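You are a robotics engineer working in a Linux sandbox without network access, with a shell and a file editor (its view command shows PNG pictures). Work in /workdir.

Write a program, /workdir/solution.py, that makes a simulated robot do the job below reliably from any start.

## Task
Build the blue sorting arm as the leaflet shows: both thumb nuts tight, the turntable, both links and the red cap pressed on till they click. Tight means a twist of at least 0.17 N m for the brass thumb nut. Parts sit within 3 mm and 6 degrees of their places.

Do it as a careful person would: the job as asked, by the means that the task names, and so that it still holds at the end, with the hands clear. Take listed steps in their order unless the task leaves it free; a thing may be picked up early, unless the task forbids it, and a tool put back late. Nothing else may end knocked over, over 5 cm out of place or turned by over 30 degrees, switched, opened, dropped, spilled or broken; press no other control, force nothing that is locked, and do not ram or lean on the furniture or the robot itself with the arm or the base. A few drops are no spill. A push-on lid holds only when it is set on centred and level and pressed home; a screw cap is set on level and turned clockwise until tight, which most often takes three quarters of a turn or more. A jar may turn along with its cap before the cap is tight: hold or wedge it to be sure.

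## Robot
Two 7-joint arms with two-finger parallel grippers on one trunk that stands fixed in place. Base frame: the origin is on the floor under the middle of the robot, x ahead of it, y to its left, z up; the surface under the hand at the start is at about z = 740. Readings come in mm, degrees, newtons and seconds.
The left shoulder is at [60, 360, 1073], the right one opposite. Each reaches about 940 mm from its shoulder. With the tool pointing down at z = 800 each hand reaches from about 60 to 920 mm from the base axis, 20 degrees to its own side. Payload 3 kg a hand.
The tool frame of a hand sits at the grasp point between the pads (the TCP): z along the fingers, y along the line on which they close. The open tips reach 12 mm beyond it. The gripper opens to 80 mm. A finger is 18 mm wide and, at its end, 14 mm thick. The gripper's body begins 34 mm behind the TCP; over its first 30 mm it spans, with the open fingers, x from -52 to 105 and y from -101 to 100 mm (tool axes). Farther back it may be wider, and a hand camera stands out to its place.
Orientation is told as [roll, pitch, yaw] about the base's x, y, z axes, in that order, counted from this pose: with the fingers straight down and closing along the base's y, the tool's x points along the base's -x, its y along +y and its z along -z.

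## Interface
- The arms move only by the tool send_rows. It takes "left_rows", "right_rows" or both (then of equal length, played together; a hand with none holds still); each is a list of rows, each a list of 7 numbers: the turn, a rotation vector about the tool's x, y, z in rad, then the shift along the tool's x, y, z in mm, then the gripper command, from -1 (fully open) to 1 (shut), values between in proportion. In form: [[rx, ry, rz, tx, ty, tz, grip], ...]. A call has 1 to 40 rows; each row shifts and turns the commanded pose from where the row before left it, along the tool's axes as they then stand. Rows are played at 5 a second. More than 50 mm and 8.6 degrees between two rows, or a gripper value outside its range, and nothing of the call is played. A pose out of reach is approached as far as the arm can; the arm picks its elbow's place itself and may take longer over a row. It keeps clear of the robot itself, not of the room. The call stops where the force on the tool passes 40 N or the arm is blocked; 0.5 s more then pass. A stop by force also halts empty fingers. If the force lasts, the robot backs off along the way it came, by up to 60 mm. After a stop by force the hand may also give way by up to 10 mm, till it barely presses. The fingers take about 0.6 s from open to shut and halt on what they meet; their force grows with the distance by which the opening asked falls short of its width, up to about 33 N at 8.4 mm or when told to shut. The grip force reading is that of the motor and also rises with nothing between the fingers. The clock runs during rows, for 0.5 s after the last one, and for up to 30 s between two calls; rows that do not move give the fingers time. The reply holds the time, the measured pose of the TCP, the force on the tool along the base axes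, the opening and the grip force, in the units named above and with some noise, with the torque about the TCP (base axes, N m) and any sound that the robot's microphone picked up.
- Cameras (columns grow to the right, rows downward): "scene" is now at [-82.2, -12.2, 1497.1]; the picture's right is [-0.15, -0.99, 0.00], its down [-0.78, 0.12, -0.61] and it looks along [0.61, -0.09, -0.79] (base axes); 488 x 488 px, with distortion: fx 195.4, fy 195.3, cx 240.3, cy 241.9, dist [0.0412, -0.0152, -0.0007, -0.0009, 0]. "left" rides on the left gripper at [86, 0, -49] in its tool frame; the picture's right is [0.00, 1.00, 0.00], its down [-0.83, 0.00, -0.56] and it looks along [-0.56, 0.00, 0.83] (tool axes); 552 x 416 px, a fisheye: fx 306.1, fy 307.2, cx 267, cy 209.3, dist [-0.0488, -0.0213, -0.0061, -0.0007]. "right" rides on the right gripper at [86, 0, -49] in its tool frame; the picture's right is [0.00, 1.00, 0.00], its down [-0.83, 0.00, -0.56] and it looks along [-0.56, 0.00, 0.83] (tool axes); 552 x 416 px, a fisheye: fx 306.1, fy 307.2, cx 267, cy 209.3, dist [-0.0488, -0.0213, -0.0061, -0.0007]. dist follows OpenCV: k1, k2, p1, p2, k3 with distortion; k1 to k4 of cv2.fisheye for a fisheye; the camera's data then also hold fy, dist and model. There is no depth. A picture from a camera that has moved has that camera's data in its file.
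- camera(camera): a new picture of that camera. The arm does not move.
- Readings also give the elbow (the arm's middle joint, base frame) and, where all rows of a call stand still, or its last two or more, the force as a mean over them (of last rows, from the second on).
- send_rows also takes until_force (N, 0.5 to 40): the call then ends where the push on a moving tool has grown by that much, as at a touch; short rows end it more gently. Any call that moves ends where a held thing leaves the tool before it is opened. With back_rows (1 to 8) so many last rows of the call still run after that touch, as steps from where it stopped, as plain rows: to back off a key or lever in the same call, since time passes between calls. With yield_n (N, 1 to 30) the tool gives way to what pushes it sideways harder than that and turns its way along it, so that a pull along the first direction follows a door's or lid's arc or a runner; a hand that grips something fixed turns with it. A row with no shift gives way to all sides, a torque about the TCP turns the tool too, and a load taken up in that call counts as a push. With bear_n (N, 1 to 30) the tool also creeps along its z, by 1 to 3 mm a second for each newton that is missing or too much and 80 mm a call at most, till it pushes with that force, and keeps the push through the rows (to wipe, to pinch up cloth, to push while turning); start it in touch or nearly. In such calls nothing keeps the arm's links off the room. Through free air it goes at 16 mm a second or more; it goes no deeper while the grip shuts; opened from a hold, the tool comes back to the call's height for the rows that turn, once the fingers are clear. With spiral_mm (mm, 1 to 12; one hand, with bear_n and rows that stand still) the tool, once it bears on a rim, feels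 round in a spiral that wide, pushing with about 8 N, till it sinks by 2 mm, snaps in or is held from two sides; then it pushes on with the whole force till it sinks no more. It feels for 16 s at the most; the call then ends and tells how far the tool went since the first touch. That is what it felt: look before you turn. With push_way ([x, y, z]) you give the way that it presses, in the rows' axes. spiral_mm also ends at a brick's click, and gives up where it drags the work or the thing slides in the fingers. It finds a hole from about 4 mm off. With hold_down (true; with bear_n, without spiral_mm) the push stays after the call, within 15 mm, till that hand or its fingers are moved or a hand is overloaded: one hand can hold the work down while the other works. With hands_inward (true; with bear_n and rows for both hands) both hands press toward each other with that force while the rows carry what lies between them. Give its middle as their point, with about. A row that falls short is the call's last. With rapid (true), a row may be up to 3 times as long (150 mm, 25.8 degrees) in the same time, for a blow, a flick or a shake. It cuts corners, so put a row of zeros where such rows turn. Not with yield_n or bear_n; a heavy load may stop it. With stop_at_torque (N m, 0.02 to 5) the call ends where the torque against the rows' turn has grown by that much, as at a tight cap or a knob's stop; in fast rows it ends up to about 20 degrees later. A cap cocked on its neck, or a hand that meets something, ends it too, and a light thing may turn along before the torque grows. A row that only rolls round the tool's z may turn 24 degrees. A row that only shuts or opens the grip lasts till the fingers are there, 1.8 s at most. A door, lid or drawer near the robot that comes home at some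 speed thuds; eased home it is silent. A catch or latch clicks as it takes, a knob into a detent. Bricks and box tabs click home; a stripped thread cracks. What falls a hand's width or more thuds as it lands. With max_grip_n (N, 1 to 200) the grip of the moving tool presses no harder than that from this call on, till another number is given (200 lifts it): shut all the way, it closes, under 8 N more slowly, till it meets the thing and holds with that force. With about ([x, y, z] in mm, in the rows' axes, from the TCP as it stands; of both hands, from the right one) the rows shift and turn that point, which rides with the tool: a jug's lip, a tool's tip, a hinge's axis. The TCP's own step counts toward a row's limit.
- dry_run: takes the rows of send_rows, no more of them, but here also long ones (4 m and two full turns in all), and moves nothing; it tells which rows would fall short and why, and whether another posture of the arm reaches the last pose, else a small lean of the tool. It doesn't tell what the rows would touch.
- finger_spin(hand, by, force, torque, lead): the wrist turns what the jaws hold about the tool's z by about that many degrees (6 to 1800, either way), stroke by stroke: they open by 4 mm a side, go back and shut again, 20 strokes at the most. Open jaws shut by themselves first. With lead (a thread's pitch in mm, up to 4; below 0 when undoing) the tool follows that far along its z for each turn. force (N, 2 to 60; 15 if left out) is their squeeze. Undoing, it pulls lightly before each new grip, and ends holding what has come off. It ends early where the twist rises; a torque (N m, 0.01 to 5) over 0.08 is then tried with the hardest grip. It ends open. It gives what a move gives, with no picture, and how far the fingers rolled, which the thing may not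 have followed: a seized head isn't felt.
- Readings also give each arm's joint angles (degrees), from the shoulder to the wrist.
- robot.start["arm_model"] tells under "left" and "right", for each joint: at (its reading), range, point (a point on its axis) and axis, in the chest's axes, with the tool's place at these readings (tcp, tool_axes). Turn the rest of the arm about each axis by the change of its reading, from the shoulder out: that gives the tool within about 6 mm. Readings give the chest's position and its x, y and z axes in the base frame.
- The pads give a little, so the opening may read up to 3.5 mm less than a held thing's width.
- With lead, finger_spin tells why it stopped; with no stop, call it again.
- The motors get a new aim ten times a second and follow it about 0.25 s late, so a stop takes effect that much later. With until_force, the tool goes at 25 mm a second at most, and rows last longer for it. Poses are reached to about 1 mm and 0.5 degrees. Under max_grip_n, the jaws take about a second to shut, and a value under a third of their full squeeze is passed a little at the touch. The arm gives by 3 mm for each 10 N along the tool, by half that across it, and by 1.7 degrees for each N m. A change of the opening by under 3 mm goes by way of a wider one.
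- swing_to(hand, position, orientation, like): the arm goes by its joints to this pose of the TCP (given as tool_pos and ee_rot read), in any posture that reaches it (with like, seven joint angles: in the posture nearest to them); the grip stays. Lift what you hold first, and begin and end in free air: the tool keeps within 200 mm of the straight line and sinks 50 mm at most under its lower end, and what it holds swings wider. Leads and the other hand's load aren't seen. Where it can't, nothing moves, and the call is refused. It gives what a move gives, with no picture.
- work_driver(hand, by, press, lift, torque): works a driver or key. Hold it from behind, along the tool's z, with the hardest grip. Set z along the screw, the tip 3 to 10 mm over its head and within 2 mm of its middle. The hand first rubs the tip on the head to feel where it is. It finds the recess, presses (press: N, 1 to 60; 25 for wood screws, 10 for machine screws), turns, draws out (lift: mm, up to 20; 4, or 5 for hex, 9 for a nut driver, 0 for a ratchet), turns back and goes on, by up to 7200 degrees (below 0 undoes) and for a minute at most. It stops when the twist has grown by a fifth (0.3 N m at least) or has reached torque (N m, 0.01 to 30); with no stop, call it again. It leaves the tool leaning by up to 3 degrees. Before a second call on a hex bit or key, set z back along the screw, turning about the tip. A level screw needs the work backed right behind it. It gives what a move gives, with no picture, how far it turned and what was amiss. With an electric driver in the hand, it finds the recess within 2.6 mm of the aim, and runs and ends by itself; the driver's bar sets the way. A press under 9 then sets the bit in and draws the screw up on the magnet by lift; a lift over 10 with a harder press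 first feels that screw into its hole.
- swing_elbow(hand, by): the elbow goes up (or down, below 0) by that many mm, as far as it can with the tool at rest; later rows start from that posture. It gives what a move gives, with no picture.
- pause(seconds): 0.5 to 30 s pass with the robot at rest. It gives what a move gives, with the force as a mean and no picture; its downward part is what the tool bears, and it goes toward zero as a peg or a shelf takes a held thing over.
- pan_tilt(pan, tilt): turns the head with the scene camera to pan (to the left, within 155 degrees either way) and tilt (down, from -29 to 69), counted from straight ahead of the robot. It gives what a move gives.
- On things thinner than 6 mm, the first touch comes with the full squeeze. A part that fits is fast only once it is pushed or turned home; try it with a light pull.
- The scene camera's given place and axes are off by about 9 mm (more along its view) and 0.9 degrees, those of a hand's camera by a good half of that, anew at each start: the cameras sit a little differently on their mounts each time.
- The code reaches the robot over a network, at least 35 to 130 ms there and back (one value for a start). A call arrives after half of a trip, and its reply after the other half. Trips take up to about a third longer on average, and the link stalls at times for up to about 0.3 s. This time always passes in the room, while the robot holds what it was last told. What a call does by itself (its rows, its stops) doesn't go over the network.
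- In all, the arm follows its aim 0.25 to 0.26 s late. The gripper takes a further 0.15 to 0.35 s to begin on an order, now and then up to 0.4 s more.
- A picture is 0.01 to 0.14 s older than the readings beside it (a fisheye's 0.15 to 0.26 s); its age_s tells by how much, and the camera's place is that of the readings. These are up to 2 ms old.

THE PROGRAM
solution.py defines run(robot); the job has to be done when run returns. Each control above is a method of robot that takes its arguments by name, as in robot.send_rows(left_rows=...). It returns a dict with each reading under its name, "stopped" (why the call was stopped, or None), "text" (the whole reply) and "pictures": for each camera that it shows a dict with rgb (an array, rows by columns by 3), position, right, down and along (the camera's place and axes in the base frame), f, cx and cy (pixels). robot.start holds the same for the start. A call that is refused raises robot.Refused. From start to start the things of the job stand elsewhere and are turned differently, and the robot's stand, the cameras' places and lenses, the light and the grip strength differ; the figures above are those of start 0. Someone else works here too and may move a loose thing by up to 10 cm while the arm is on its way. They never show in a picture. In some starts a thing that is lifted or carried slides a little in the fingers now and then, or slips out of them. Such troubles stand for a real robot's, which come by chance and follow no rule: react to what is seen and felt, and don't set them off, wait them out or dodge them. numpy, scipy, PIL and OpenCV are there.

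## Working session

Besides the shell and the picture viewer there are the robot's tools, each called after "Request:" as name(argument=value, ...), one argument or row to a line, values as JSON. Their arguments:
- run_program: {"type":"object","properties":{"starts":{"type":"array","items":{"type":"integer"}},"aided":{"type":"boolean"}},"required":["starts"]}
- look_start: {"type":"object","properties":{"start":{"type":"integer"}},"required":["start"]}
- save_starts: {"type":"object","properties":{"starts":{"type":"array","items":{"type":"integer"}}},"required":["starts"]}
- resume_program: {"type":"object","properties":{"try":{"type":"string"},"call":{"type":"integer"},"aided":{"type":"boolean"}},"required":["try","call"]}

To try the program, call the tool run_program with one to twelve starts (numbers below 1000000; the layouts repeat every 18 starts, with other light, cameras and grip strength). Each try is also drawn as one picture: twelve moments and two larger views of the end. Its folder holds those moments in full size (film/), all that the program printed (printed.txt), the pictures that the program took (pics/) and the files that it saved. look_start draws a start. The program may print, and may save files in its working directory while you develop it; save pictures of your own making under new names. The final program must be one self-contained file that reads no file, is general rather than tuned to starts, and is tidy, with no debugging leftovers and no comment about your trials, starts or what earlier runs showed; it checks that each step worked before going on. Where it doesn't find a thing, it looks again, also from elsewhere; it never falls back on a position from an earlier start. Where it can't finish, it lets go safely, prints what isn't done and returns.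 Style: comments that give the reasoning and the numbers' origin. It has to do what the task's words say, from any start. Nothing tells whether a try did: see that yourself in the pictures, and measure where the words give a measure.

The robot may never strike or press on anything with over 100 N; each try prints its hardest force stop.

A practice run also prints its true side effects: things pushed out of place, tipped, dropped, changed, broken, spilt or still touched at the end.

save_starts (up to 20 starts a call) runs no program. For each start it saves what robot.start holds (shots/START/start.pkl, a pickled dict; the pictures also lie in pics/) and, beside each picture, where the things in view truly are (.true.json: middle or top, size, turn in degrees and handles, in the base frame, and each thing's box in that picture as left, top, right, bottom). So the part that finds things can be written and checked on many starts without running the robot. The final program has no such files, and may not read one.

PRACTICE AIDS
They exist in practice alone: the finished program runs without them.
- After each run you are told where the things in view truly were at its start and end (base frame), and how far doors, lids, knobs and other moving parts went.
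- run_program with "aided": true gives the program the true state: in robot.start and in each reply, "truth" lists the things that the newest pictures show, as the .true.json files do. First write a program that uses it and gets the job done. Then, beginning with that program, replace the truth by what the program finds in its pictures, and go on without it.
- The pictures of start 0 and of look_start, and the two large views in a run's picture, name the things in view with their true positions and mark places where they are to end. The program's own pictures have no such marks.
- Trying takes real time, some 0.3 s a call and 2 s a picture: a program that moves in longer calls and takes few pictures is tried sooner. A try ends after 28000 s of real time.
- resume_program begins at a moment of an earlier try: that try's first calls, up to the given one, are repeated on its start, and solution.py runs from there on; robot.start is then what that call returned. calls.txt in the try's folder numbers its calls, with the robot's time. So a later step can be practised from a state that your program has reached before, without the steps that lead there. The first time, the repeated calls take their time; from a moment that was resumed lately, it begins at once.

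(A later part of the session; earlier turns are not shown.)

Request:
run_program(
  starts=[72,73,74,75,76,77,78,79,82,86,88,81],
  aided=false,
)

```text
start 72: the program ran to its end; ended at 1362 s after 704 calls; force stops 0; side effects: none; picture: runs/037_start72/film.png
truly, at the start (base frame, mm): large servo middle [349.0, -84.0, 764.0], turned -28.0 degrees; white clamp plate middle [415.0, 140.0, 759.0], turned -90.0 degrees; blue side plate middle [630.0, 205.0, 778.0], turned -90.0 degrees; small servo middle [550.0, 198.0, 763.0], turned -180.0 degrees; blue side plate middle [630.0, 150.0, 778.0], turned -90.0 degrees; small servo middle [550.0, 117.0, 763.0], turned 0.0 degrees; blue bridge middle [400.0, -414.0, 757.0], turned 109.0 degrees; round electromagnet middle [609.0, -260.0, 780.0], turned -106.0 degrees; wooden magnet head middle [504.0, -244.0, 764.0], turned -39.0 degrees; blue forearm middle [522.0, -361.0, 761.0], turned 87.0 degrees; brass thumb nut middle [548.0, 287.0, 747.0], turned 15.0 degrees; brass thumb nut middle [410.0, -122.0, 756.0], turned 180.0 degrees; blue turntable middle [390.0, -296.0, 759.0], turned -8.0 degrees; blue forked link middle [645.0, 90.0, 791.0], turned -180.0 degrees; blue forked link middle [645.0, 40.0, 791.0], turned 0.0 degrees; red end cap middle [664.0, -156.0, 756.0], turned 36.0 degrees
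truly, at the end (base frame, mm): large servo middle [579.0, -95.0, 781.0], turned -90.0 degrees; white clamp plate middle [569.0, -95.0, 796.0], turned -89.0 degrees; blue side plate middle [570.0, -63.0, 834.0], turned -90.0 degrees; small servo middle [570.0, -60.0, 837.0], turned -179.0 degrees; blue side plate middle [569.0, -127.0, 834.0], turned -90.0 degrees; small servo middle [569.0, -130.0, 837.0], turned 0.0 degrees; blue bridge middle [569.0, -95.0, 861.0], turned 90.0 degrees; round electromagnet middle [459.0, -95.0, 840.0], turned -79.0 degrees; wooden magnet head middle [459.0, -95.0, 843.0], turned 1.0 degrees; blue forearm middle [510.0, -94.0, 887.0], turned -90.0 degrees; brass thumb nut middle [569.0, -150.0, 805.0], turned -48.0 degrees; brass thumb nut middle [569.0, -38.0, 805.0], turned 101.0 degrees; blue turntable middle [569.0, -95.0, 809.0], turned 90.0 degrees; blue forked link middle [569.0, -43.0, 877.0], turned -179.0 degrees; blue forked link middle [569.0, -147.0, 877.0], turned 0.0 degrees; red end cap middle [459.0, -95.0, 871.0], turned 24.0 degrees
The sorting arm is built.

start 73: the program ran to its end; ended at 1613 s after 832 calls; force stops 0; side effects: none; picture: runs/037_start73/film.png
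truly, at the start (base frame, mm): large servo middle [436.0, -96.0, 773.0], turned -95.0 degrees; white clamp plate middle [465.0, 140.0, 759.0], turned -90.0 degrees; blue side plate middle [680.0, 205.0, 778.0], turned -90.0 degrees; small servo middle [600.0, 198.0, 763.0], turned -180.0 degrees; blue side plate middle [680.0, 150.0, 778.0], turned -90.0 degrees; small servo middle [600.0, 117.0, 763.0], turned 0.0 degrees; blue bridge middle [431.0, -347.0, 757.0], turned -101.0 degrees; round electromagnet middle [399.0, -251.0, 772.0], turned 156.0 degrees; wooden magnet head middle [535.0, -386.0, 764.0], turned 70.0 degrees; blue forearm middle [651.0, -330.0, 786.0], turned -90.0 degrees; brass thumb nut middle [583.0, 30.0, 756.0], turned 5.0 degrees; brass thumb nut middle [469.0, 16.0, 756.0], turned 94.0 degrees; blue turntable middle [470.0, -240.0, 759.0], turned -90.0 degrees; blue forked link middle [695.0, 90.0, 791.0], turned -180.0 degrees; blue forked link middle [695.0, 40.0, 791.0], turned 0.0 degrees; red end cap middle [542.0, 21.0, 756.0], turned -162.0 degrees
truly, at the end (base frame, mm): large servo middle [630.0, -95.0, 781.0], turned -90.0 degrees; white clamp plate middle [620.0, -94.0, 796.0], turned -90.0 degrees; blue side plate middle [619.0, -62.0, 834.0], turned -90.0 degrees; small servo middle [620.0, -59.0, 837.0], turned 180.0 degrees; blue side plate middle [620.0, -127.0, 834.0], turned -89.0 degrees; small servo middle [620.0, -129.0, 837.0], turned 1.0 degrees; blue bridge middle [620.0, -94.0, 861.0], turned -90.0 degrees; round electromagnet middle [509.0, -95.0, 840.0], turned 162.0 degrees; wooden magnet head middle [509.0, -95.0, 843.0], turned 89.0 degrees; blue forearm middle [561.0, -95.0, 887.0], turned -90.0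 degrees; brass thumb nut middle [619.0, -38.0, 805.0], turned -65.0 degrees; brass thumb nut middle [619.0, -150.0, 805.0], turned 53.0 degrees; blue turntable middle [620.0, -95.0, 809.0], turned -89.0 degrees; blue forked link middle [620.0, -42.0, 877.0], turned 180.0 degrees; blue forked link middle [620.0, -147.0, 877.0], turned 1.0 degrees; red end cap middle [509.0, -95.0, 871.0], turned -80.0 degrees
large servo: it slipped out of the fingers
right thumb nut: it is not to be seen
right link: it has moved since it was measured
The sorting arm is built.

start 74: the program ran to its end; ended at 1324 s after 685 calls; force stops 0; side effects: none; picture: runs/037_start74/film.png
truly, at the start (base frame, mm): large servo middle [522.0, -126.0, 773.0], turned 90.0 degrees; white clamp plate middle [465.0, 240.0, 759.0], turned -90.0 degrees; blue side plate middle [680.0, 305.0, 778.0], turned -90.0 degrees; small servo middle [600.0, 298.0, 763.0], turned -180.0 degrees; blue side plate middle [680.0, 250.0, 778.0], turned -90.0 degrees; small servo middle [600.0, 217.0, 763.0], turned 0.0 degrees; blue bridge middle [510.0, -329.0, 757.0], turned 90.0 degrees; round electromagnet middle [391.0, -273.0, 772.0], turned -121.0 degrees; wooden magnet head middle [431.0, -349.0, 760.0], turned -144.0 degrees; blue forearm middle [651.0, -230.0, 786.0], turned -90.0 degrees; brass thumb nut middle [539.0, 195.0, 756.0], turned -167.0 degrees; brass thumb nut middle [421.0, 45.0, 756.0], turned -177.0 degrees; blue turntable middle [446.0, -31.0, 759.0], turned -94.0 degrees; blue forked link middle [695.0, 190.0, 791.0], turned -180.0 degrees; blue forked link middle [695.0, 140.0, 791.0], turned 0.0 degrees; red end cap middle [442.0, -187.0, 756.0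], turned -16.0 degrees
truly, at the end (base frame, mm): large servo middle [629.0, 5.0, 781.0], turned -90.0 degrees; white clamp plate middle [618.0, 5.0, 796.0], turned -90.0 degrees; blue side plate middle [619.0, 37.0, 834.0], turned -89.0 degrees; small servo middle [618.0, 40.0, 837.0], turned -179.0 degrees; blue side plate middle [620.0, -27.0, 834.0], turned -89.0 degrees; small servo middle [620.0, -30.0, 837.0], turned 1.0 degrees; blue bridge middle [619.0, 5.0, 861.0], turned 91.0 degrees; round electromagnet middle [509.0, 5.0, 840.0], turned -86.0 degrees; wooden magnet head middle [509.0, 4.0, 843.0], turned 1.0 degrees; blue forearm middle [560.0, 5.0, 887.0], turned -90.0 degrees; brass thumb nut middle [619.0, 61.0, 805.0], turned 163.0 degrees; brass thumb nut middle [619.0, -51.0, 805.0], turned 146.0 degrees; blue turntable middle [619.0, 5.0, 809.0], turned -89.0 degrees; blue forked link middle [618.0, 57.0, 877.0], turned -179.0 degrees; blue forked link middle [620.0, -48.0, 877.0], turned 1.0 degrees; red end cap middle [509.0, 5.0, 871.0], turned -28.0 degrees
The sorting arm is built.

start 75: the program ran to its end; ended at 1204 s after 548 calls; force stops 0; side effects: turntable is still touched; picture: runs/037_start75/film.png
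truly, at the start (base frame, mm): large servo middle [559.0, -119.0, 773.0], turned 139.0 degrees; white clamp plate middle [415.0, 240.0, 759.0], turned -90.0 degrees; blue side plate middle [630.0, 305.0, 778.0], turned -90.0 degrees; small servo middle [550.0, 298.0, 763.0], turned 180.0 degrees; blue side plate middle [630.0, 250.0, 778.0], turned -90.0 degrees; small servo middle [550.0, 217.0, 763.0], turned 0.0 degrees; blue bridge middle [406.0, -244.0, 757.0], turned -179.0 degrees; round electromagnet middle [332.0, -293.0, 772.0], turned -52.0 degrees; wooden magnet head middle [333.0, 107.0, 753.0], turned -1.0 degrees; blue forearm middle [601.0, -230.0, 786.0], turned -90.0 degrees; brass thumb nut middle [410.0, 8.0, 756.0], turned 164.0 degrees; brass thumb nut middle [547.0, 157.0, 756.0], turned 172.0 degrees; blue turntable middle [419.0, -157.0, 759.0], turned 91.0 degrees; blue forked link middle [645.0, 190.0, 791.0], turned 180.0 degrees; blue forked link middle [645.0, 140.0, 791.0], turned 0.0 degrees; red end cap middle [339.0, -37.0, 747.0], turned -168.0 degrees
truly, at the end (base frame, mm): large servo middle [579.0, 5.0, 781.0], turned -90.0 degrees; white clamp plate middle [569.0, 5.0, 796.0], turned -90.0 degrees; blue side plate middle [630.0, 305.0, 778.0], turned -90.0 degrees; small servo middle [550.0, 298.0, 763.0], turned 180.0 degrees; blue side plate middle [630.0, 250.0, 778.0], turned -90.0 degrees; small servo middle [550.0, 217.0, 763.0], turned 0.0 degrees; blue bridge middle [406.0, -244.0, 757.0], turned -179.0 degrees; round electromagnet middle [332.0, -293.0, 772.0], turned -52.0 degrees; wooden magnet head middle [333.0, 107.0, 753.0], turned -1.0 degrees; blue forearm middle [601.0, -230.0, 786.0], turned -90.0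 degrees; brass thumb nut middle [569.0, 61.0, 805.0], turned 76.0 degrees; brass thumb nut middle [569.0, -51.0, 805.0], turned 104.0 degrees; blue turntable middle [508.0, -446.0, 902.0], turned -140.0 degrees; blue forked link middle [475.0, -147.0, 752.0], turned 91.0 degrees; blue forked link middle [497.0, 163.0, 752.0], turned -148.0 degrees
w 2 (right hand): the arm was blocked; the commanded pose is now the measured one)
turntable: the right hand was stopped on its way (stopped in row 3 (right hand): the arm was blocked; the commanded pose is now the measured one)
turntable: the right hand was stopped on its way (stopped in row 3 (right hand): the arm was blocked (hand on something outside); the commanded pose is now the measured one)
turntable: the right hand was stopped on its way (stopped in row 3 (right hand): the arm was blocked (hand on something outside); the commanded pose is now the measured one)
turntable: the right hand was stopped on its way (stopped in row 2 (right hand): the arm was blocked (hand on something outside); the commanded pose is now the measured one)
turntable: the right hand was stopped on its way (stopped in row 3 (right hand): the arm was blocked; the commanded pose is now the measured one)
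turntable: the right hand was stopped on its way (stopped in row 3 (right hand): the arm was blocked (hand on something outside); the commanded pose is now the measured one)
turntable: the right hand was stopped on its way (stopped in row 3 (right hand): the arm was blocked (hand on something outside); the commanded pose is now the measured one)
turntable: the right hand was stopped on its way (stopped in row 3 (right hand): the arm was blocked; the commanded pose is now the measured one)
setting down: the right hand was stopped on its way (stopped in row 3 (right hand): the arm was blocked; the commanded pose is now the measured one)
setting down: the right hand was stopped on its way (stopped in row 2 (right hand): the arm was blocked; the commanded pose is now the measured one)
setting down: the right hand was stopped on its way (stopped in row 3 (right hand): the arm was blocked (hand on something outside); the commanded pose is now the measured one)
clearing the hands: the right hand was stopped on its way (stopped in row 2 (right hand): the arm was blocked; the commanded pose is now the measured one)
clearing the hands: the right hand was stopped on its way (stopped in row 2 (right hand): the arm was blocked; the commanded pose is now the measured one)
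clearing the hands: the right hand was stopped on its way (stopped in row 3 (right hand): the arm was blocked; the commanded pose is now the measured one)
Not done: turntable, right side plate, left side plate, right small servo, left small servo, bridge, right link, left link, electromagnet, wooden head, forearm, red cap

start 76: the program ran to its end; ended at 1476 s after 794 calls; force stops 0; side effects: none; picture: runs/037_start76/film.png
truly, at the start (base frame, mm): large servo middle [541.0, 15.0, 773.0], turned -66.0 degrees; white clamp plate middle [515.0, 140.0, 759.0], turned -90.0 degrees; blue side plate middle [730.0, 205.0, 778.0], turned -90.0 degrees; small servo middle [650.0, 198.0, 763.0], turned -180.0 degrees; blue side plate middle [730.0, 150.0, 778.0], turned -90.0 degrees; small servo middle [650.0, 118.0, 763.0], turned 0.0 degrees; blue bridge middle [472.0, -439.0, 757.0], turned 80.0 degrees; round electromagnet middle [678.0, 35.0, 780.0], turned -64.0 degrees; wooden magnet head middle [660.0, -220.0, 764.0], turned -90.0 degrees; blue forearm middle [669.0, -441.0, 761.0], turned -162.0 degrees; brass thumb nut middle [456.0, 136.0, 747.0], turned -84.0 degrees; brass thumb nut middle [462.0, -70.0, 751.0], turned 46.0 degrees; blue turntable middle [534.0, -278.0, 759.0], turned 165.0 degrees; blue forked link middle [745.0, 90.0, 791.0], turned -180.0 degrees; blue forked link middle [745.0, 40.0, 791.0], turned 0.0 degrees; red end cap middle [611.0, 32.0, 756.0], turned 65.0 degrees
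truly, at the end (base frame, mm): large servo middle [679.0, -95.0, 781.0], turned -90.0 degrees; white clamp plate middle [669.0, -94.0, 796.0], turned -90.0 degrees; blue side plate middle [669.0, -62.0, 834.0], turned -88.0 degrees; small servo middle [668.0, -59.0, 837.0], turned -179.0 degrees; blue side plate middle [670.0, -126.0, 834.0], turned -88.0 degrees; small servo middle [670.0, -129.0, 837.0], turned 2.0 degrees; blue bridge middle [670.0, -94.0, 861.0], turned 92.0 degrees; round electromagnet middle [559.0, -95.0, 840.0], turned -83.0 degrees; wooden magnet head middle [560.0, -95.0, 843.0], turned -90.0 degrees; blue forearm middle [610.0, -95.0, 887.0], turned -89.0 degrees; brass thumb nut middle [669.0, -150.0, 805.0], turned 137.0 degrees; brass thumb nut middle [669.0, -38.0, 805.0], turned 87.0 degrees; blue turntable middle [669.0, -95.0, 809.0], turned -88.0 degrees; blue forked link middle [668.0, -42.0, 877.0], turned -179.0 degrees; blue forked link middle [670.0, -147.0, 877.0], turned 2.0 degrees; red end cap middle [559.0, -95.0, 871.0], turned 135.0 degrees
right link: it has moved since it was measured
The sorting arm is built.

start 77: the program ran to its end; ended at 1408 s after 727 calls; force stops 0; side effects: none; picture: runs/037_start77/film.png
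truly, at the start (base frame, mm): large servo middle [432.0, 178.0, 750.0], turned -4.0 degrees; white clamp plate middle [515.0, 290.0, 759.0], turned -90.0 degrees; blue side plate middle [730.0, 355.0, 778.0], turned -90.0 degrees; small servo middle [650.0, 348.0, 763.0], turned -180.0 degrees; blue side plate middle [730.0, 300.0, 778.0], turned -90.0 degrees; small servo middle [650.0, 268.0, 763.0], turned 0.0 degrees; blue bridge middle [472.0, -218.0, 757.0], turned 132.0 degrees; round electromagnet middle [607.0, -278.0, 780.0], turned -2.0 degrees; wooden magnet head middle [576.0, -198.0, 764.0], turned 134.0 degrees; blue forearm middle [701.0, -180.0, 786.0], turned -90.0 degrees; brass thumb nut middle [671.0, 183.0, 756.0], turned -160.0 degrees; brass thumb nut middle [733.0, 411.0, 747.0], turned 114.0 degrees; blue turntable middle [520.0, -90.0, 759.0], turned -90.0 degrees; blue forked link middle [745.0, 240.0, 791.0], turned -180.0 degrees; blue forked link middle [745.0, 190.0, 791.0], turned 0.0 degrees; red end cap middle [572.0, -249.0, 756.0], turned -68.0 degrees
truly, at the end (base frame, mm): large servo middle [679.0, 55.0, 781.0], turned -90.0 degrees; white clamp plate middle [668.0, 56.0, 796.0], turned -90.0 degrees; blue side plate middle [669.0, 87.0, 834.0], turned -90.0 degrees; small servo middle [669.0, 90.0, 837.0], turned 179.0 degrees; blue side plate middle [668.0, 23.0, 834.0], turned -90.0 degrees; small servo middle [668.0, 20.0, 837.0], turned 0.0 degrees; blue bridge middle [669.0, 55.0, 861.0], turned 90.0 degrees; round electromagnet middle [559.0, 55.0, 840.0], turned 23.0 degrees; wooden magnet head middle [559.0, 54.0, 843.0], turned 180.0 degrees; blue forearm middle [609.0, 55.0, 887.0], turned -90.0 degrees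; brass thumb nut middle [669.0, 111.0, 805.0], turned 70.0 degrees; brass thumb nut middle [669.0, -1.0, 805.0], turned 95.0 degrees; blue turntable middle [669.0, 55.0, 809.0], turned -90.0 degrees; blue forked link middle [669.0, 107.0, 877.0], turned 179.0 degrees; blue forked link middle [668.0, 3.0, 877.0], turned 0.0 degrees; red end cap middle [559.0, 55.0, 871.0], turned 6.0 degrees
red cap: it slipped out of the fingers
The sorting arm is built.

start 78: the program ran to its end; ended at 1458 s after 705 calls; force stops 0; side effects: none; picture: runs/037_start78/film.png
truly, at the start (base frame, mm): large servo middle [399.0, 9.0, 764.0], turned 26.0 degrees; white clamp plate middle [465.0, 240.0, 759.0], turned -90.0 degrees; blue side plate middle [680.0, 305.0, 778.0], turned -90.0 degrees; small servo middle [600.0, 298.0, 763.0], turned -180.0 degrees; blue side plate middle [680.0, 250.0, 778.0], turned -90.0 degrees; small servo middle [600.0, 217.0, 763.0], turned 0.0 degrees; blue bridge middle [508.0, -315.0, 757.0], turned 14.0 degrees; round electromagnet middle [388.0, -72.0, 772.0], turned 29.0 degrees; wooden magnet head middle [486.0, 130.0, 764.0], turned -131.0 degrees; blue forearm middle [641.0, -330.0, 761.0], turned 8.0 degrees; brass thumb nut middle [572.0, 158.0, 756.0], turned -19.0 degrees; brass thumb nut middle [546.0, 391.0, 747.0], turned 55.0 degrees; blue turntable middle [490.0, -159.0, 759.0], turned -95.0 degrees; blue forked link middle [695.0, 190.0, 791.0], turned -180.0 degrees; blue forked link middle [695.0, 140.0, 791.0], turned 0.0 degrees; red end cap middle [710.0, 46.0, 756.0], turned 165.0 degrees
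truly, at the end (base frame, mm): large servo middle [629.0, 5.0, 781.0], turned -90.0 degrees; white clamp plate middle [619.0, 4.0, 796.0], turned -90.0 degrees; blue side plate middle [619.0, 37.0, 834.0], turned -90.0 degrees; small servo middle [619.0, 40.0, 837.0], turned -180.0 degrees; blue side plate middle [619.0, -27.0, 834.0], turned -90.0 degrees; small servo middle [619.0, -30.0, 837.0], turned -1.0 degrees; blue bridge middle [619.0, 5.0, 861.0], turned 90.0 degrees; round electromagnet middle [508.0, 5.0, 840.0], turned 42.0 degrees; wooden magnet head middle [508.0, 5.0, 843.0], turned -166.0 degrees; blue forearm middle [559.0, 6.0, 887.0], turned -89.0 degrees; brass thumb nut middle [619.0, 61.0, 805.0], turned -18.0 degrees; brass thumb nut middle [618.0, -51.0, 805.0], turned -28.0 degrees; blue turntable middle [619.0, 5.0, 809.0], turned -90.0 degrees; blue forked link middle [618.0, 57.0, 877.0], turned -180.0 degrees; blue forked link middle [619.0, -47.0, 877.0], turned -1.0 degrees; red end cap middle [508.0, 5.0, 871.0], turned -28.0 degrees
large servo: the large servo is not where it was
The sorting arm is built.

start 79: the program ran to its end; ended at 1771 s after 1038 calls; force stops 0; side effects: none; picture: runs/037_start79/film.png
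truly, at the start (base frame, mm): large servo middle [454.0, 436.0, 750.0], turned 32.0 degrees; white clamp plate middle [365.0, 290.0, 759.0], turned -90.0 degrees; blue side plate middle [580.0, 355.0, 778.0], turned -90.0 degrees; small servo middle [500.0, 348.0, 763.0], turned 180.0 degrees; blue side plate middle [580.0, 300.0, 778.0], turned -90.0 degrees; small servo middle [500.0, 267.0, 763.0], turned 0.0 degrees; blue bridge middle [394.0, -258.0, 757.0], turned -96.0 degrees; round electromagnet middle [646.0, -110.0, 780.0], turned 135.0 degrees; wooden magnet head middle [326.0, 165.0, 764.0], turned -76.0 degrees; blue forearm middle [551.0, -180.0, 786.0], turned -90.0 degrees; brass thumb nut middle [309.0, 315.0, 749.0], turned -6.0 degrees; brass thumb nut middle [307.0, 101.0, 752.0], turned -88.0 degrees; blue turntable middle [324.0, -164.0, 759.0], turned -175.0 degrees; blue forked link middle [595.0, 240.0, 791.0], turned 180.0 degrees; blue forked link middle [595.0, 190.0, 791.0], turned 0.0 degrees; red end cap middle [307.0, -246.0, 747.0], turned 61.0 degrees
truly, at the end (base frame, mm): large servo middle [528.0, 55.0, 781.0], turned -90.0 degrees; white clamp plate middle [518.0, 55.0, 796.0], turned -90.0 degrees; blue side plate middle [519.0, 87.0, 834.0], turned -90.0 degrees; small servo middle [519.0, 90.0, 837.0], turned 180.0 degrees; blue side plate middle [518.0, 23.0, 834.0], turned -90.0 degrees; small servo middle [518.0, 20.0, 837.0], turned 0.0 degrees; blue bridge middle [518.0, 55.0, 861.0], turned -90.0 degrees; round electromagnet middle [408.0, 54.0, 840.0], turned -155.0 degrees; wooden magnet head middle [408.0, 55.0, 843.0], turned -93.0 degrees; blue forearm middle [459.0, 54.0, 887.0], turned -90.0 degrees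; brass thumb nut middle [518.0, -1.0, 805.0], turned -96.0 degrees; brass thumb nut middle [518.0, 111.0, 805.0], turned 121.0 degrees; blue turntable middle [518.0, 55.0, 809.0], turned -90.0 degrees; blue forked link middle [519.0, 108.0, 877.0], turned 180.0 degrees; blue forked link middle [518.0, 3.0, 877.0], turned 0.0 degrees; red end cap middle [408.0, 54.0, 871.0], turned -122.0 degrees
right thumb nut: the right hand has no clear way there
right thumb nut: the right hand has no clear way there
right thumb nut: the right hand has no clear way there
right thumb nut: the right hand was stopped on its way (stopped in row 15 (right hand): the arm was blocked; the commanded pose is now the measured one)
The sorting arm is built.

start 82: the program ran to its end; ended at 1552 s after 755 calls; force stops 0; side effects: none; picture: runs/037_start82/film.png
truly, at the start (base frame, mm): large servo middle [667.0, -113.0, 773.0], turned 42.0 degrees; white clamp plate middle [515.0, 240.0, 759.0], turned -90.0 degrees; blue side plate middle [730.0, 305.0, 778.0], turned -90.0 degrees; small servo middle [650.0, 298.0, 763.0], turned 180.0 degrees; blue side plate middle [730.0, 250.0, 778.0], turned -90.0 degrees; small servo middle [650.0, 217.0, 763.0], turned 0.0 degrees; blue bridge middle [503.0, -260.0, 757.0], turned 28.0 degrees; round electromagnet middle [459.0, -339.0, 772.0], turned -81.0 degrees; wooden magnet head middle [452.0, -166.0, 759.0], turned -126.0 degrees; blue forearm middle [701.0, -230.0, 786.0], turned -90.0 degrees; brass thumb nut middle [461.0, 160.0, 749.0], turned 145.0 degrees; brass thumb nut middle [575.0, 412.0, 747.0], turned -28.0 degrees; blue turntable middle [520.0, -140.0, 759.0], turned -90.0 degrees; blue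 forked link middle [745.0, 190.0, 791.0], turned 180.0 degrees; blue forked link middle [745.0, 140.0, 791.0], turned 0.0 degrees; red end cap middle [823.0, -173.0, 747.0], turned 60.0 degrees
truly, at the end (base frame, mm): large servo middle [679.0, 5.0, 781.0], turned -90.0 degrees; white clamp plate middle [669.0, 4.0, 796.0], turned -90.0 degrees; blue side plate middle [669.0, 37.0, 834.0], turned -90.0 degrees; small servo middle [670.0, 40.0, 837.0], turned 180.0 degrees; blue side plate middle [669.0, -27.0, 834.0], turned -90.0 degrees; small servo middle [669.0, -30.0, 837.0], turned 0.0 degrees; blue bridge middle [669.0, 5.0, 861.0], turned 90.0 degrees; round electromagnet middle [559.0, 4.0, 840.0], turned -44.0 degrees; wooden magnet head middle [558.0, 4.0, 843.0], turned 89.0 degrees; blue forearm middle [609.0, 5.0, 887.0], turned -90.0 degrees; brass thumb nut middle [669.0, 61.0, 805.0], turned -4.0 degrees; brass thumb nut middle [669.0, -51.0, 805.0], turned -95.0 degrees; blue turntable middle [669.0, 5.0, 809.0], turned -90.0 degrees; blue forked link middle [669.0, 57.0, 877.0], turned 180.0 degrees; blue forked link middle [669.0, -48.0, 877.0], turned 0.0 degrees; red end cap middle [559.0, 4.0, 871.0], turned -23.0 degrees
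right small servo: it slipped out of the fingers
The sorting arm is built.

start 86: the program ran to its end; ended at 2052 s after 977 calls; force stops 0; side effects: none; picture: runs/037_start86/film.png
truly, at the start (base frame, mm): large servo middle [488.0, 227.0, 764.0], turned 174.0 degrees; white clamp plate middle [565.0, 190.0, 759.0], turned -90.0 degrees; blue side plate middle [780.0, 255.0, 778.0], turned -90.0 degrees; small servo middle [700.0, 248.0, 763.0], turned -180.0 degrees; blue side plate middle [780.0, 200.0, 778.0], turned -90.0 degrees; small servo middle [700.0, 168.0, 763.0], turned 0.0 degrees; blue bridge middle [624.0, -369.0, 757.0], turned 18.0 degrees; round electromagnet middle [599.0, 75.0, 780.0], turned -63.0 degrees; wooden magnet head middle [495.0, -350.0, 755.0], turned 33.0 degrees; blue forearm middle [768.0, -380.0, 761.0], turned -97.0 degrees; brass thumb nut middle [878.0, 201.0, 747.0], turned -125.0 degrees; brass thumb nut middle [496.0, 165.0, 747.0], turned 160.0 degrees; blue turntable middle [526.0, -146.0, 759.0], turned 125.0 degrees; blue forked link middle [795.0, 140.0, 791.0], turned -180.0 degrees; blue forked link middle [795.0, 90.0, 791.0], turned 0.0 degrees; red end cap middle [639.0, -264.0, 756.0], turned -93.0 degrees
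truly, at the end (base frame, mm): large servo middle [730.0, -45.0, 781.0], turned -90.0 degrees; white clamp plate middle [720.0, -46.0, 796.0], turned -90.0 degrees; blue side plate middle [719.0, -13.0, 834.0], turned -88.0 degrees; small servo middle [719.0, -10.0, 837.0], turned -179.0 degrees; blue side plate middle [721.0, -77.0, 834.0], turned -88.0 degrees; small servo middle [721.0, -80.0, 837.0], turned 2.0 degrees; blue bridge middle [720.0, -45.0, 861.0], turned 92.0 degrees; round electromagnet middle [609.0, -45.0, 840.0], turned -67.0 degrees; wooden magnet head middle [609.0, -45.0, 843.0], turned 89.0 degrees; blue forearm middle [660.0, -44.0, 887.0], turned -89.0 degrees; brass thumb nut middle [719.0, -101.0, 805.0], turned -139.0 degrees; brass thumb nut middle [719.0, 11.0, 805.0], turned 96.0 degrees; blue turntable middle [720.0, -45.0, 809.0], turned 92.0 degrees; blue forked link middle [718.0, 8.0, 877.0], turned -179.0 degrees; blue forked link middle [721.0, -97.0, 877.0], turned 2.0 degrees; red end cap middle [609.0, -45.0, 871.0], turned -144.0 degrees
turntable: the turntable is not where it was
turntable: it slipped out of the fingers
turntable: matmul: Input operand 0 does not have enough dimensions (has 0, gufunc core with signature (n?,k),(k,m?)->(n?,m?) requires 1)
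clamp plate: it is not to be seen
clamp plate: it is not to be seen
turntable: it slipped out of the fingers
turntable: matmul: Input operand 0 does not have enough dimensions (has 0, gufunc core with signature (n?,k),(k,m?)->(n?,m?) requires 1)
left small servo: it slipped out of the fingers
The sorting arm is built.

start 88: the program ran to its end; ended at 1308 s after 653 calls; force stops 0; side effects: none; picture: runs/037_start88/film.png
truly, at the start (base frame, mm): large servo middle [433.0, 391.0, 764.0], turned 27.0 degrees; white clamp plate middle [415.0, 240.0, 759.0], turned -90.0 degrees; blue side plate middle [630.0, 305.0, 778.0], turned -90.0 degrees; small servo middle [550.0, 298.0, 763.0], turned -180.0 degrees; blue side plate middle [630.0, 250.0, 778.0], turned -90.0 degrees; small servo middle [550.0, 217.0, 763.0], turned 0.0 degrees; blue bridge middle [469.0, -334.0, 757.0], turned -9.0 degrees; round electromagnet middle [355.0, 16.0, 772.0], turned -112.0 degrees; wooden magnet head middle [574.0, -136.0, 764.0], turned 96.0 degrees; blue forearm middle [601.0, -230.0, 786.0], turned -90.0 degrees; brass thumb nut middle [556.0, 353.0, 751.0], turned 163.0 degrees; brass thumb nut middle [487.0, 163.0, 756.0], turned 26.0 degrees; blue turntable middle [376.0, -137.0, 759.0], turned -93.0 degrees; blue forked link middle [645.0, 190.0, 791.0], turned -180.0 degrees; blue forked link middle [645.0, 140.0, 791.0], turned 0.0 degrees; red end cap middle [357.0, 142.0, 748.0], turned -85.0 degrees
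truly, at the end (base frame, mm): large servo middle [579.0, 6.0, 781.0], turned -90.0 degrees; white clamp plate middle [569.0, 6.0, 796.0], turned -90.0 degrees; blue side plate middle [568.0, 38.0, 834.0], turned -89.0 degrees; small servo middle [568.0, 41.0, 837.0], turned -179.0 degrees; blue side plate middle [569.0, -26.0, 834.0], turned -89.0 degrees; small servo middle [570.0, -29.0, 837.0], turned 1.0 degrees; blue bridge middle [569.0, 6.0, 861.0], turned 91.0 degrees; round electromagnet middle [459.0, 6.0, 840.0], turned -146.0 degrees; wooden magnet head middle [458.0, 5.0, 843.0], turned 90.0 degrees; blue forearm middle [510.0, 6.0, 887.0], turned -89.0 degrees; brass thumb nut middle [569.0, -51.0, 805.0], turned -47.0 degrees; brass thumb nut middle [569.0, 61.0, 805.0], turned -18.0 degrees; blue turntable middle [569.0, 6.0, 809.0], turned -89.0 degrees; blue forked link middle [568.0, 58.0, 877.0], turned -179.0 degrees; blue forked link middle [570.0, -46.0, 877.0], turned 1.0 degrees; red end cap middle [459.0, 6.0, 871.0], turned 31.0 degrees
The sorting arm is built.

start 81: the program ran to its end; ended at 1317 s after 643 calls; force stops 0; side effects: none; picture: runs/037_start81/film.png
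truly, at the start (base frame, mm): large servo middle [616.0, 40.0, 773.0], turned -114.0 degrees; white clamp plate middle [565.0, 140.0, 759.0], turned -90.0 degrees; blue side plate middle [780.0, 205.0, 778.0], turned -90.0 degrees; small servo middle [700.0, 198.0, 763.0], turned -180.0 degrees; blue side plate middle [780.0, 150.0, 778.0], turned -90.0 degrees; small servo middle [700.0, 118.0, 763.0], turned 0.0 degrees; blue bridge middle [611.0, -364.0, 757.0], turned -115.0 degrees; round electromagnet middle [555.0, -129.0, 780.0], turned 30.0 degrees; wooden magnet head middle [493.0, -114.0, 755.0], turned 87.0 degrees; blue forearm middle [751.0, -330.0, 786.0], turned -90.0 degrees; brass thumb nut middle [584.0, 288.0, 747.0], turned 101.0 degrees; brass thumb nut middle [512.0, 2.0, 751.0], turned -108.0 degrees; blue turntable middle [544.0, -236.0, 759.0], turned -172.0 degrees; blue forked link middle [795.0, 90.0, 791.0], turned -180.0 degrees; blue forked link middle [795.0, 40.0, 791.0], turned 0.0 degrees; red end cap middle [557.0, -90.0, 756.0], turned 44.0 degrees
truly, at the end (base frame, mm): large servo middle [730.0, -95.0, 781.0], turned -90.0 degrees; white clamp plate middle [720.0, -95.0, 796.0], turned -90.0 degrees; blue side plate middle [720.0, -63.0, 834.0], turned -89.0 degrees; small servo middle [720.0, -60.0, 837.0], turned -180.0 degrees; blue side plate middle [721.0, -127.0, 834.0], turned -89.0 degrees; small servo middle [721.0, -130.0, 837.0], turned 1.0 degrees; blue bridge middle [720.0, -95.0, 861.0], turned -89.0 degrees; round electromagnet middle [610.0, -95.0, 840.0], turned 21.0 degrees; wooden magnet head middle [610.0, -96.0, 843.0], turned 179.0 degrees; blue forearm middle [662.0, -95.0, 887.0], turned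 -89.0 degrees; brass thumb nut middle [720.0, -151.0, 805.0], turned 59.0 degrees; brass thumb nut middle [720.0, -39.0, 805.0], turned 109.0 degrees; blue turntable middle [720.0, -95.0, 809.0], turned -89.0 degrees; blue forked link middle [720.0, -43.0, 877.0], turned -180.0 degrees; blue forked link middle [722.0, -147.0, 877.0], turned 1.0 degrees; red end cap middle [610.0, -95.0, 871.0], turned 31.0 degrees
The sorting arm is built.
```

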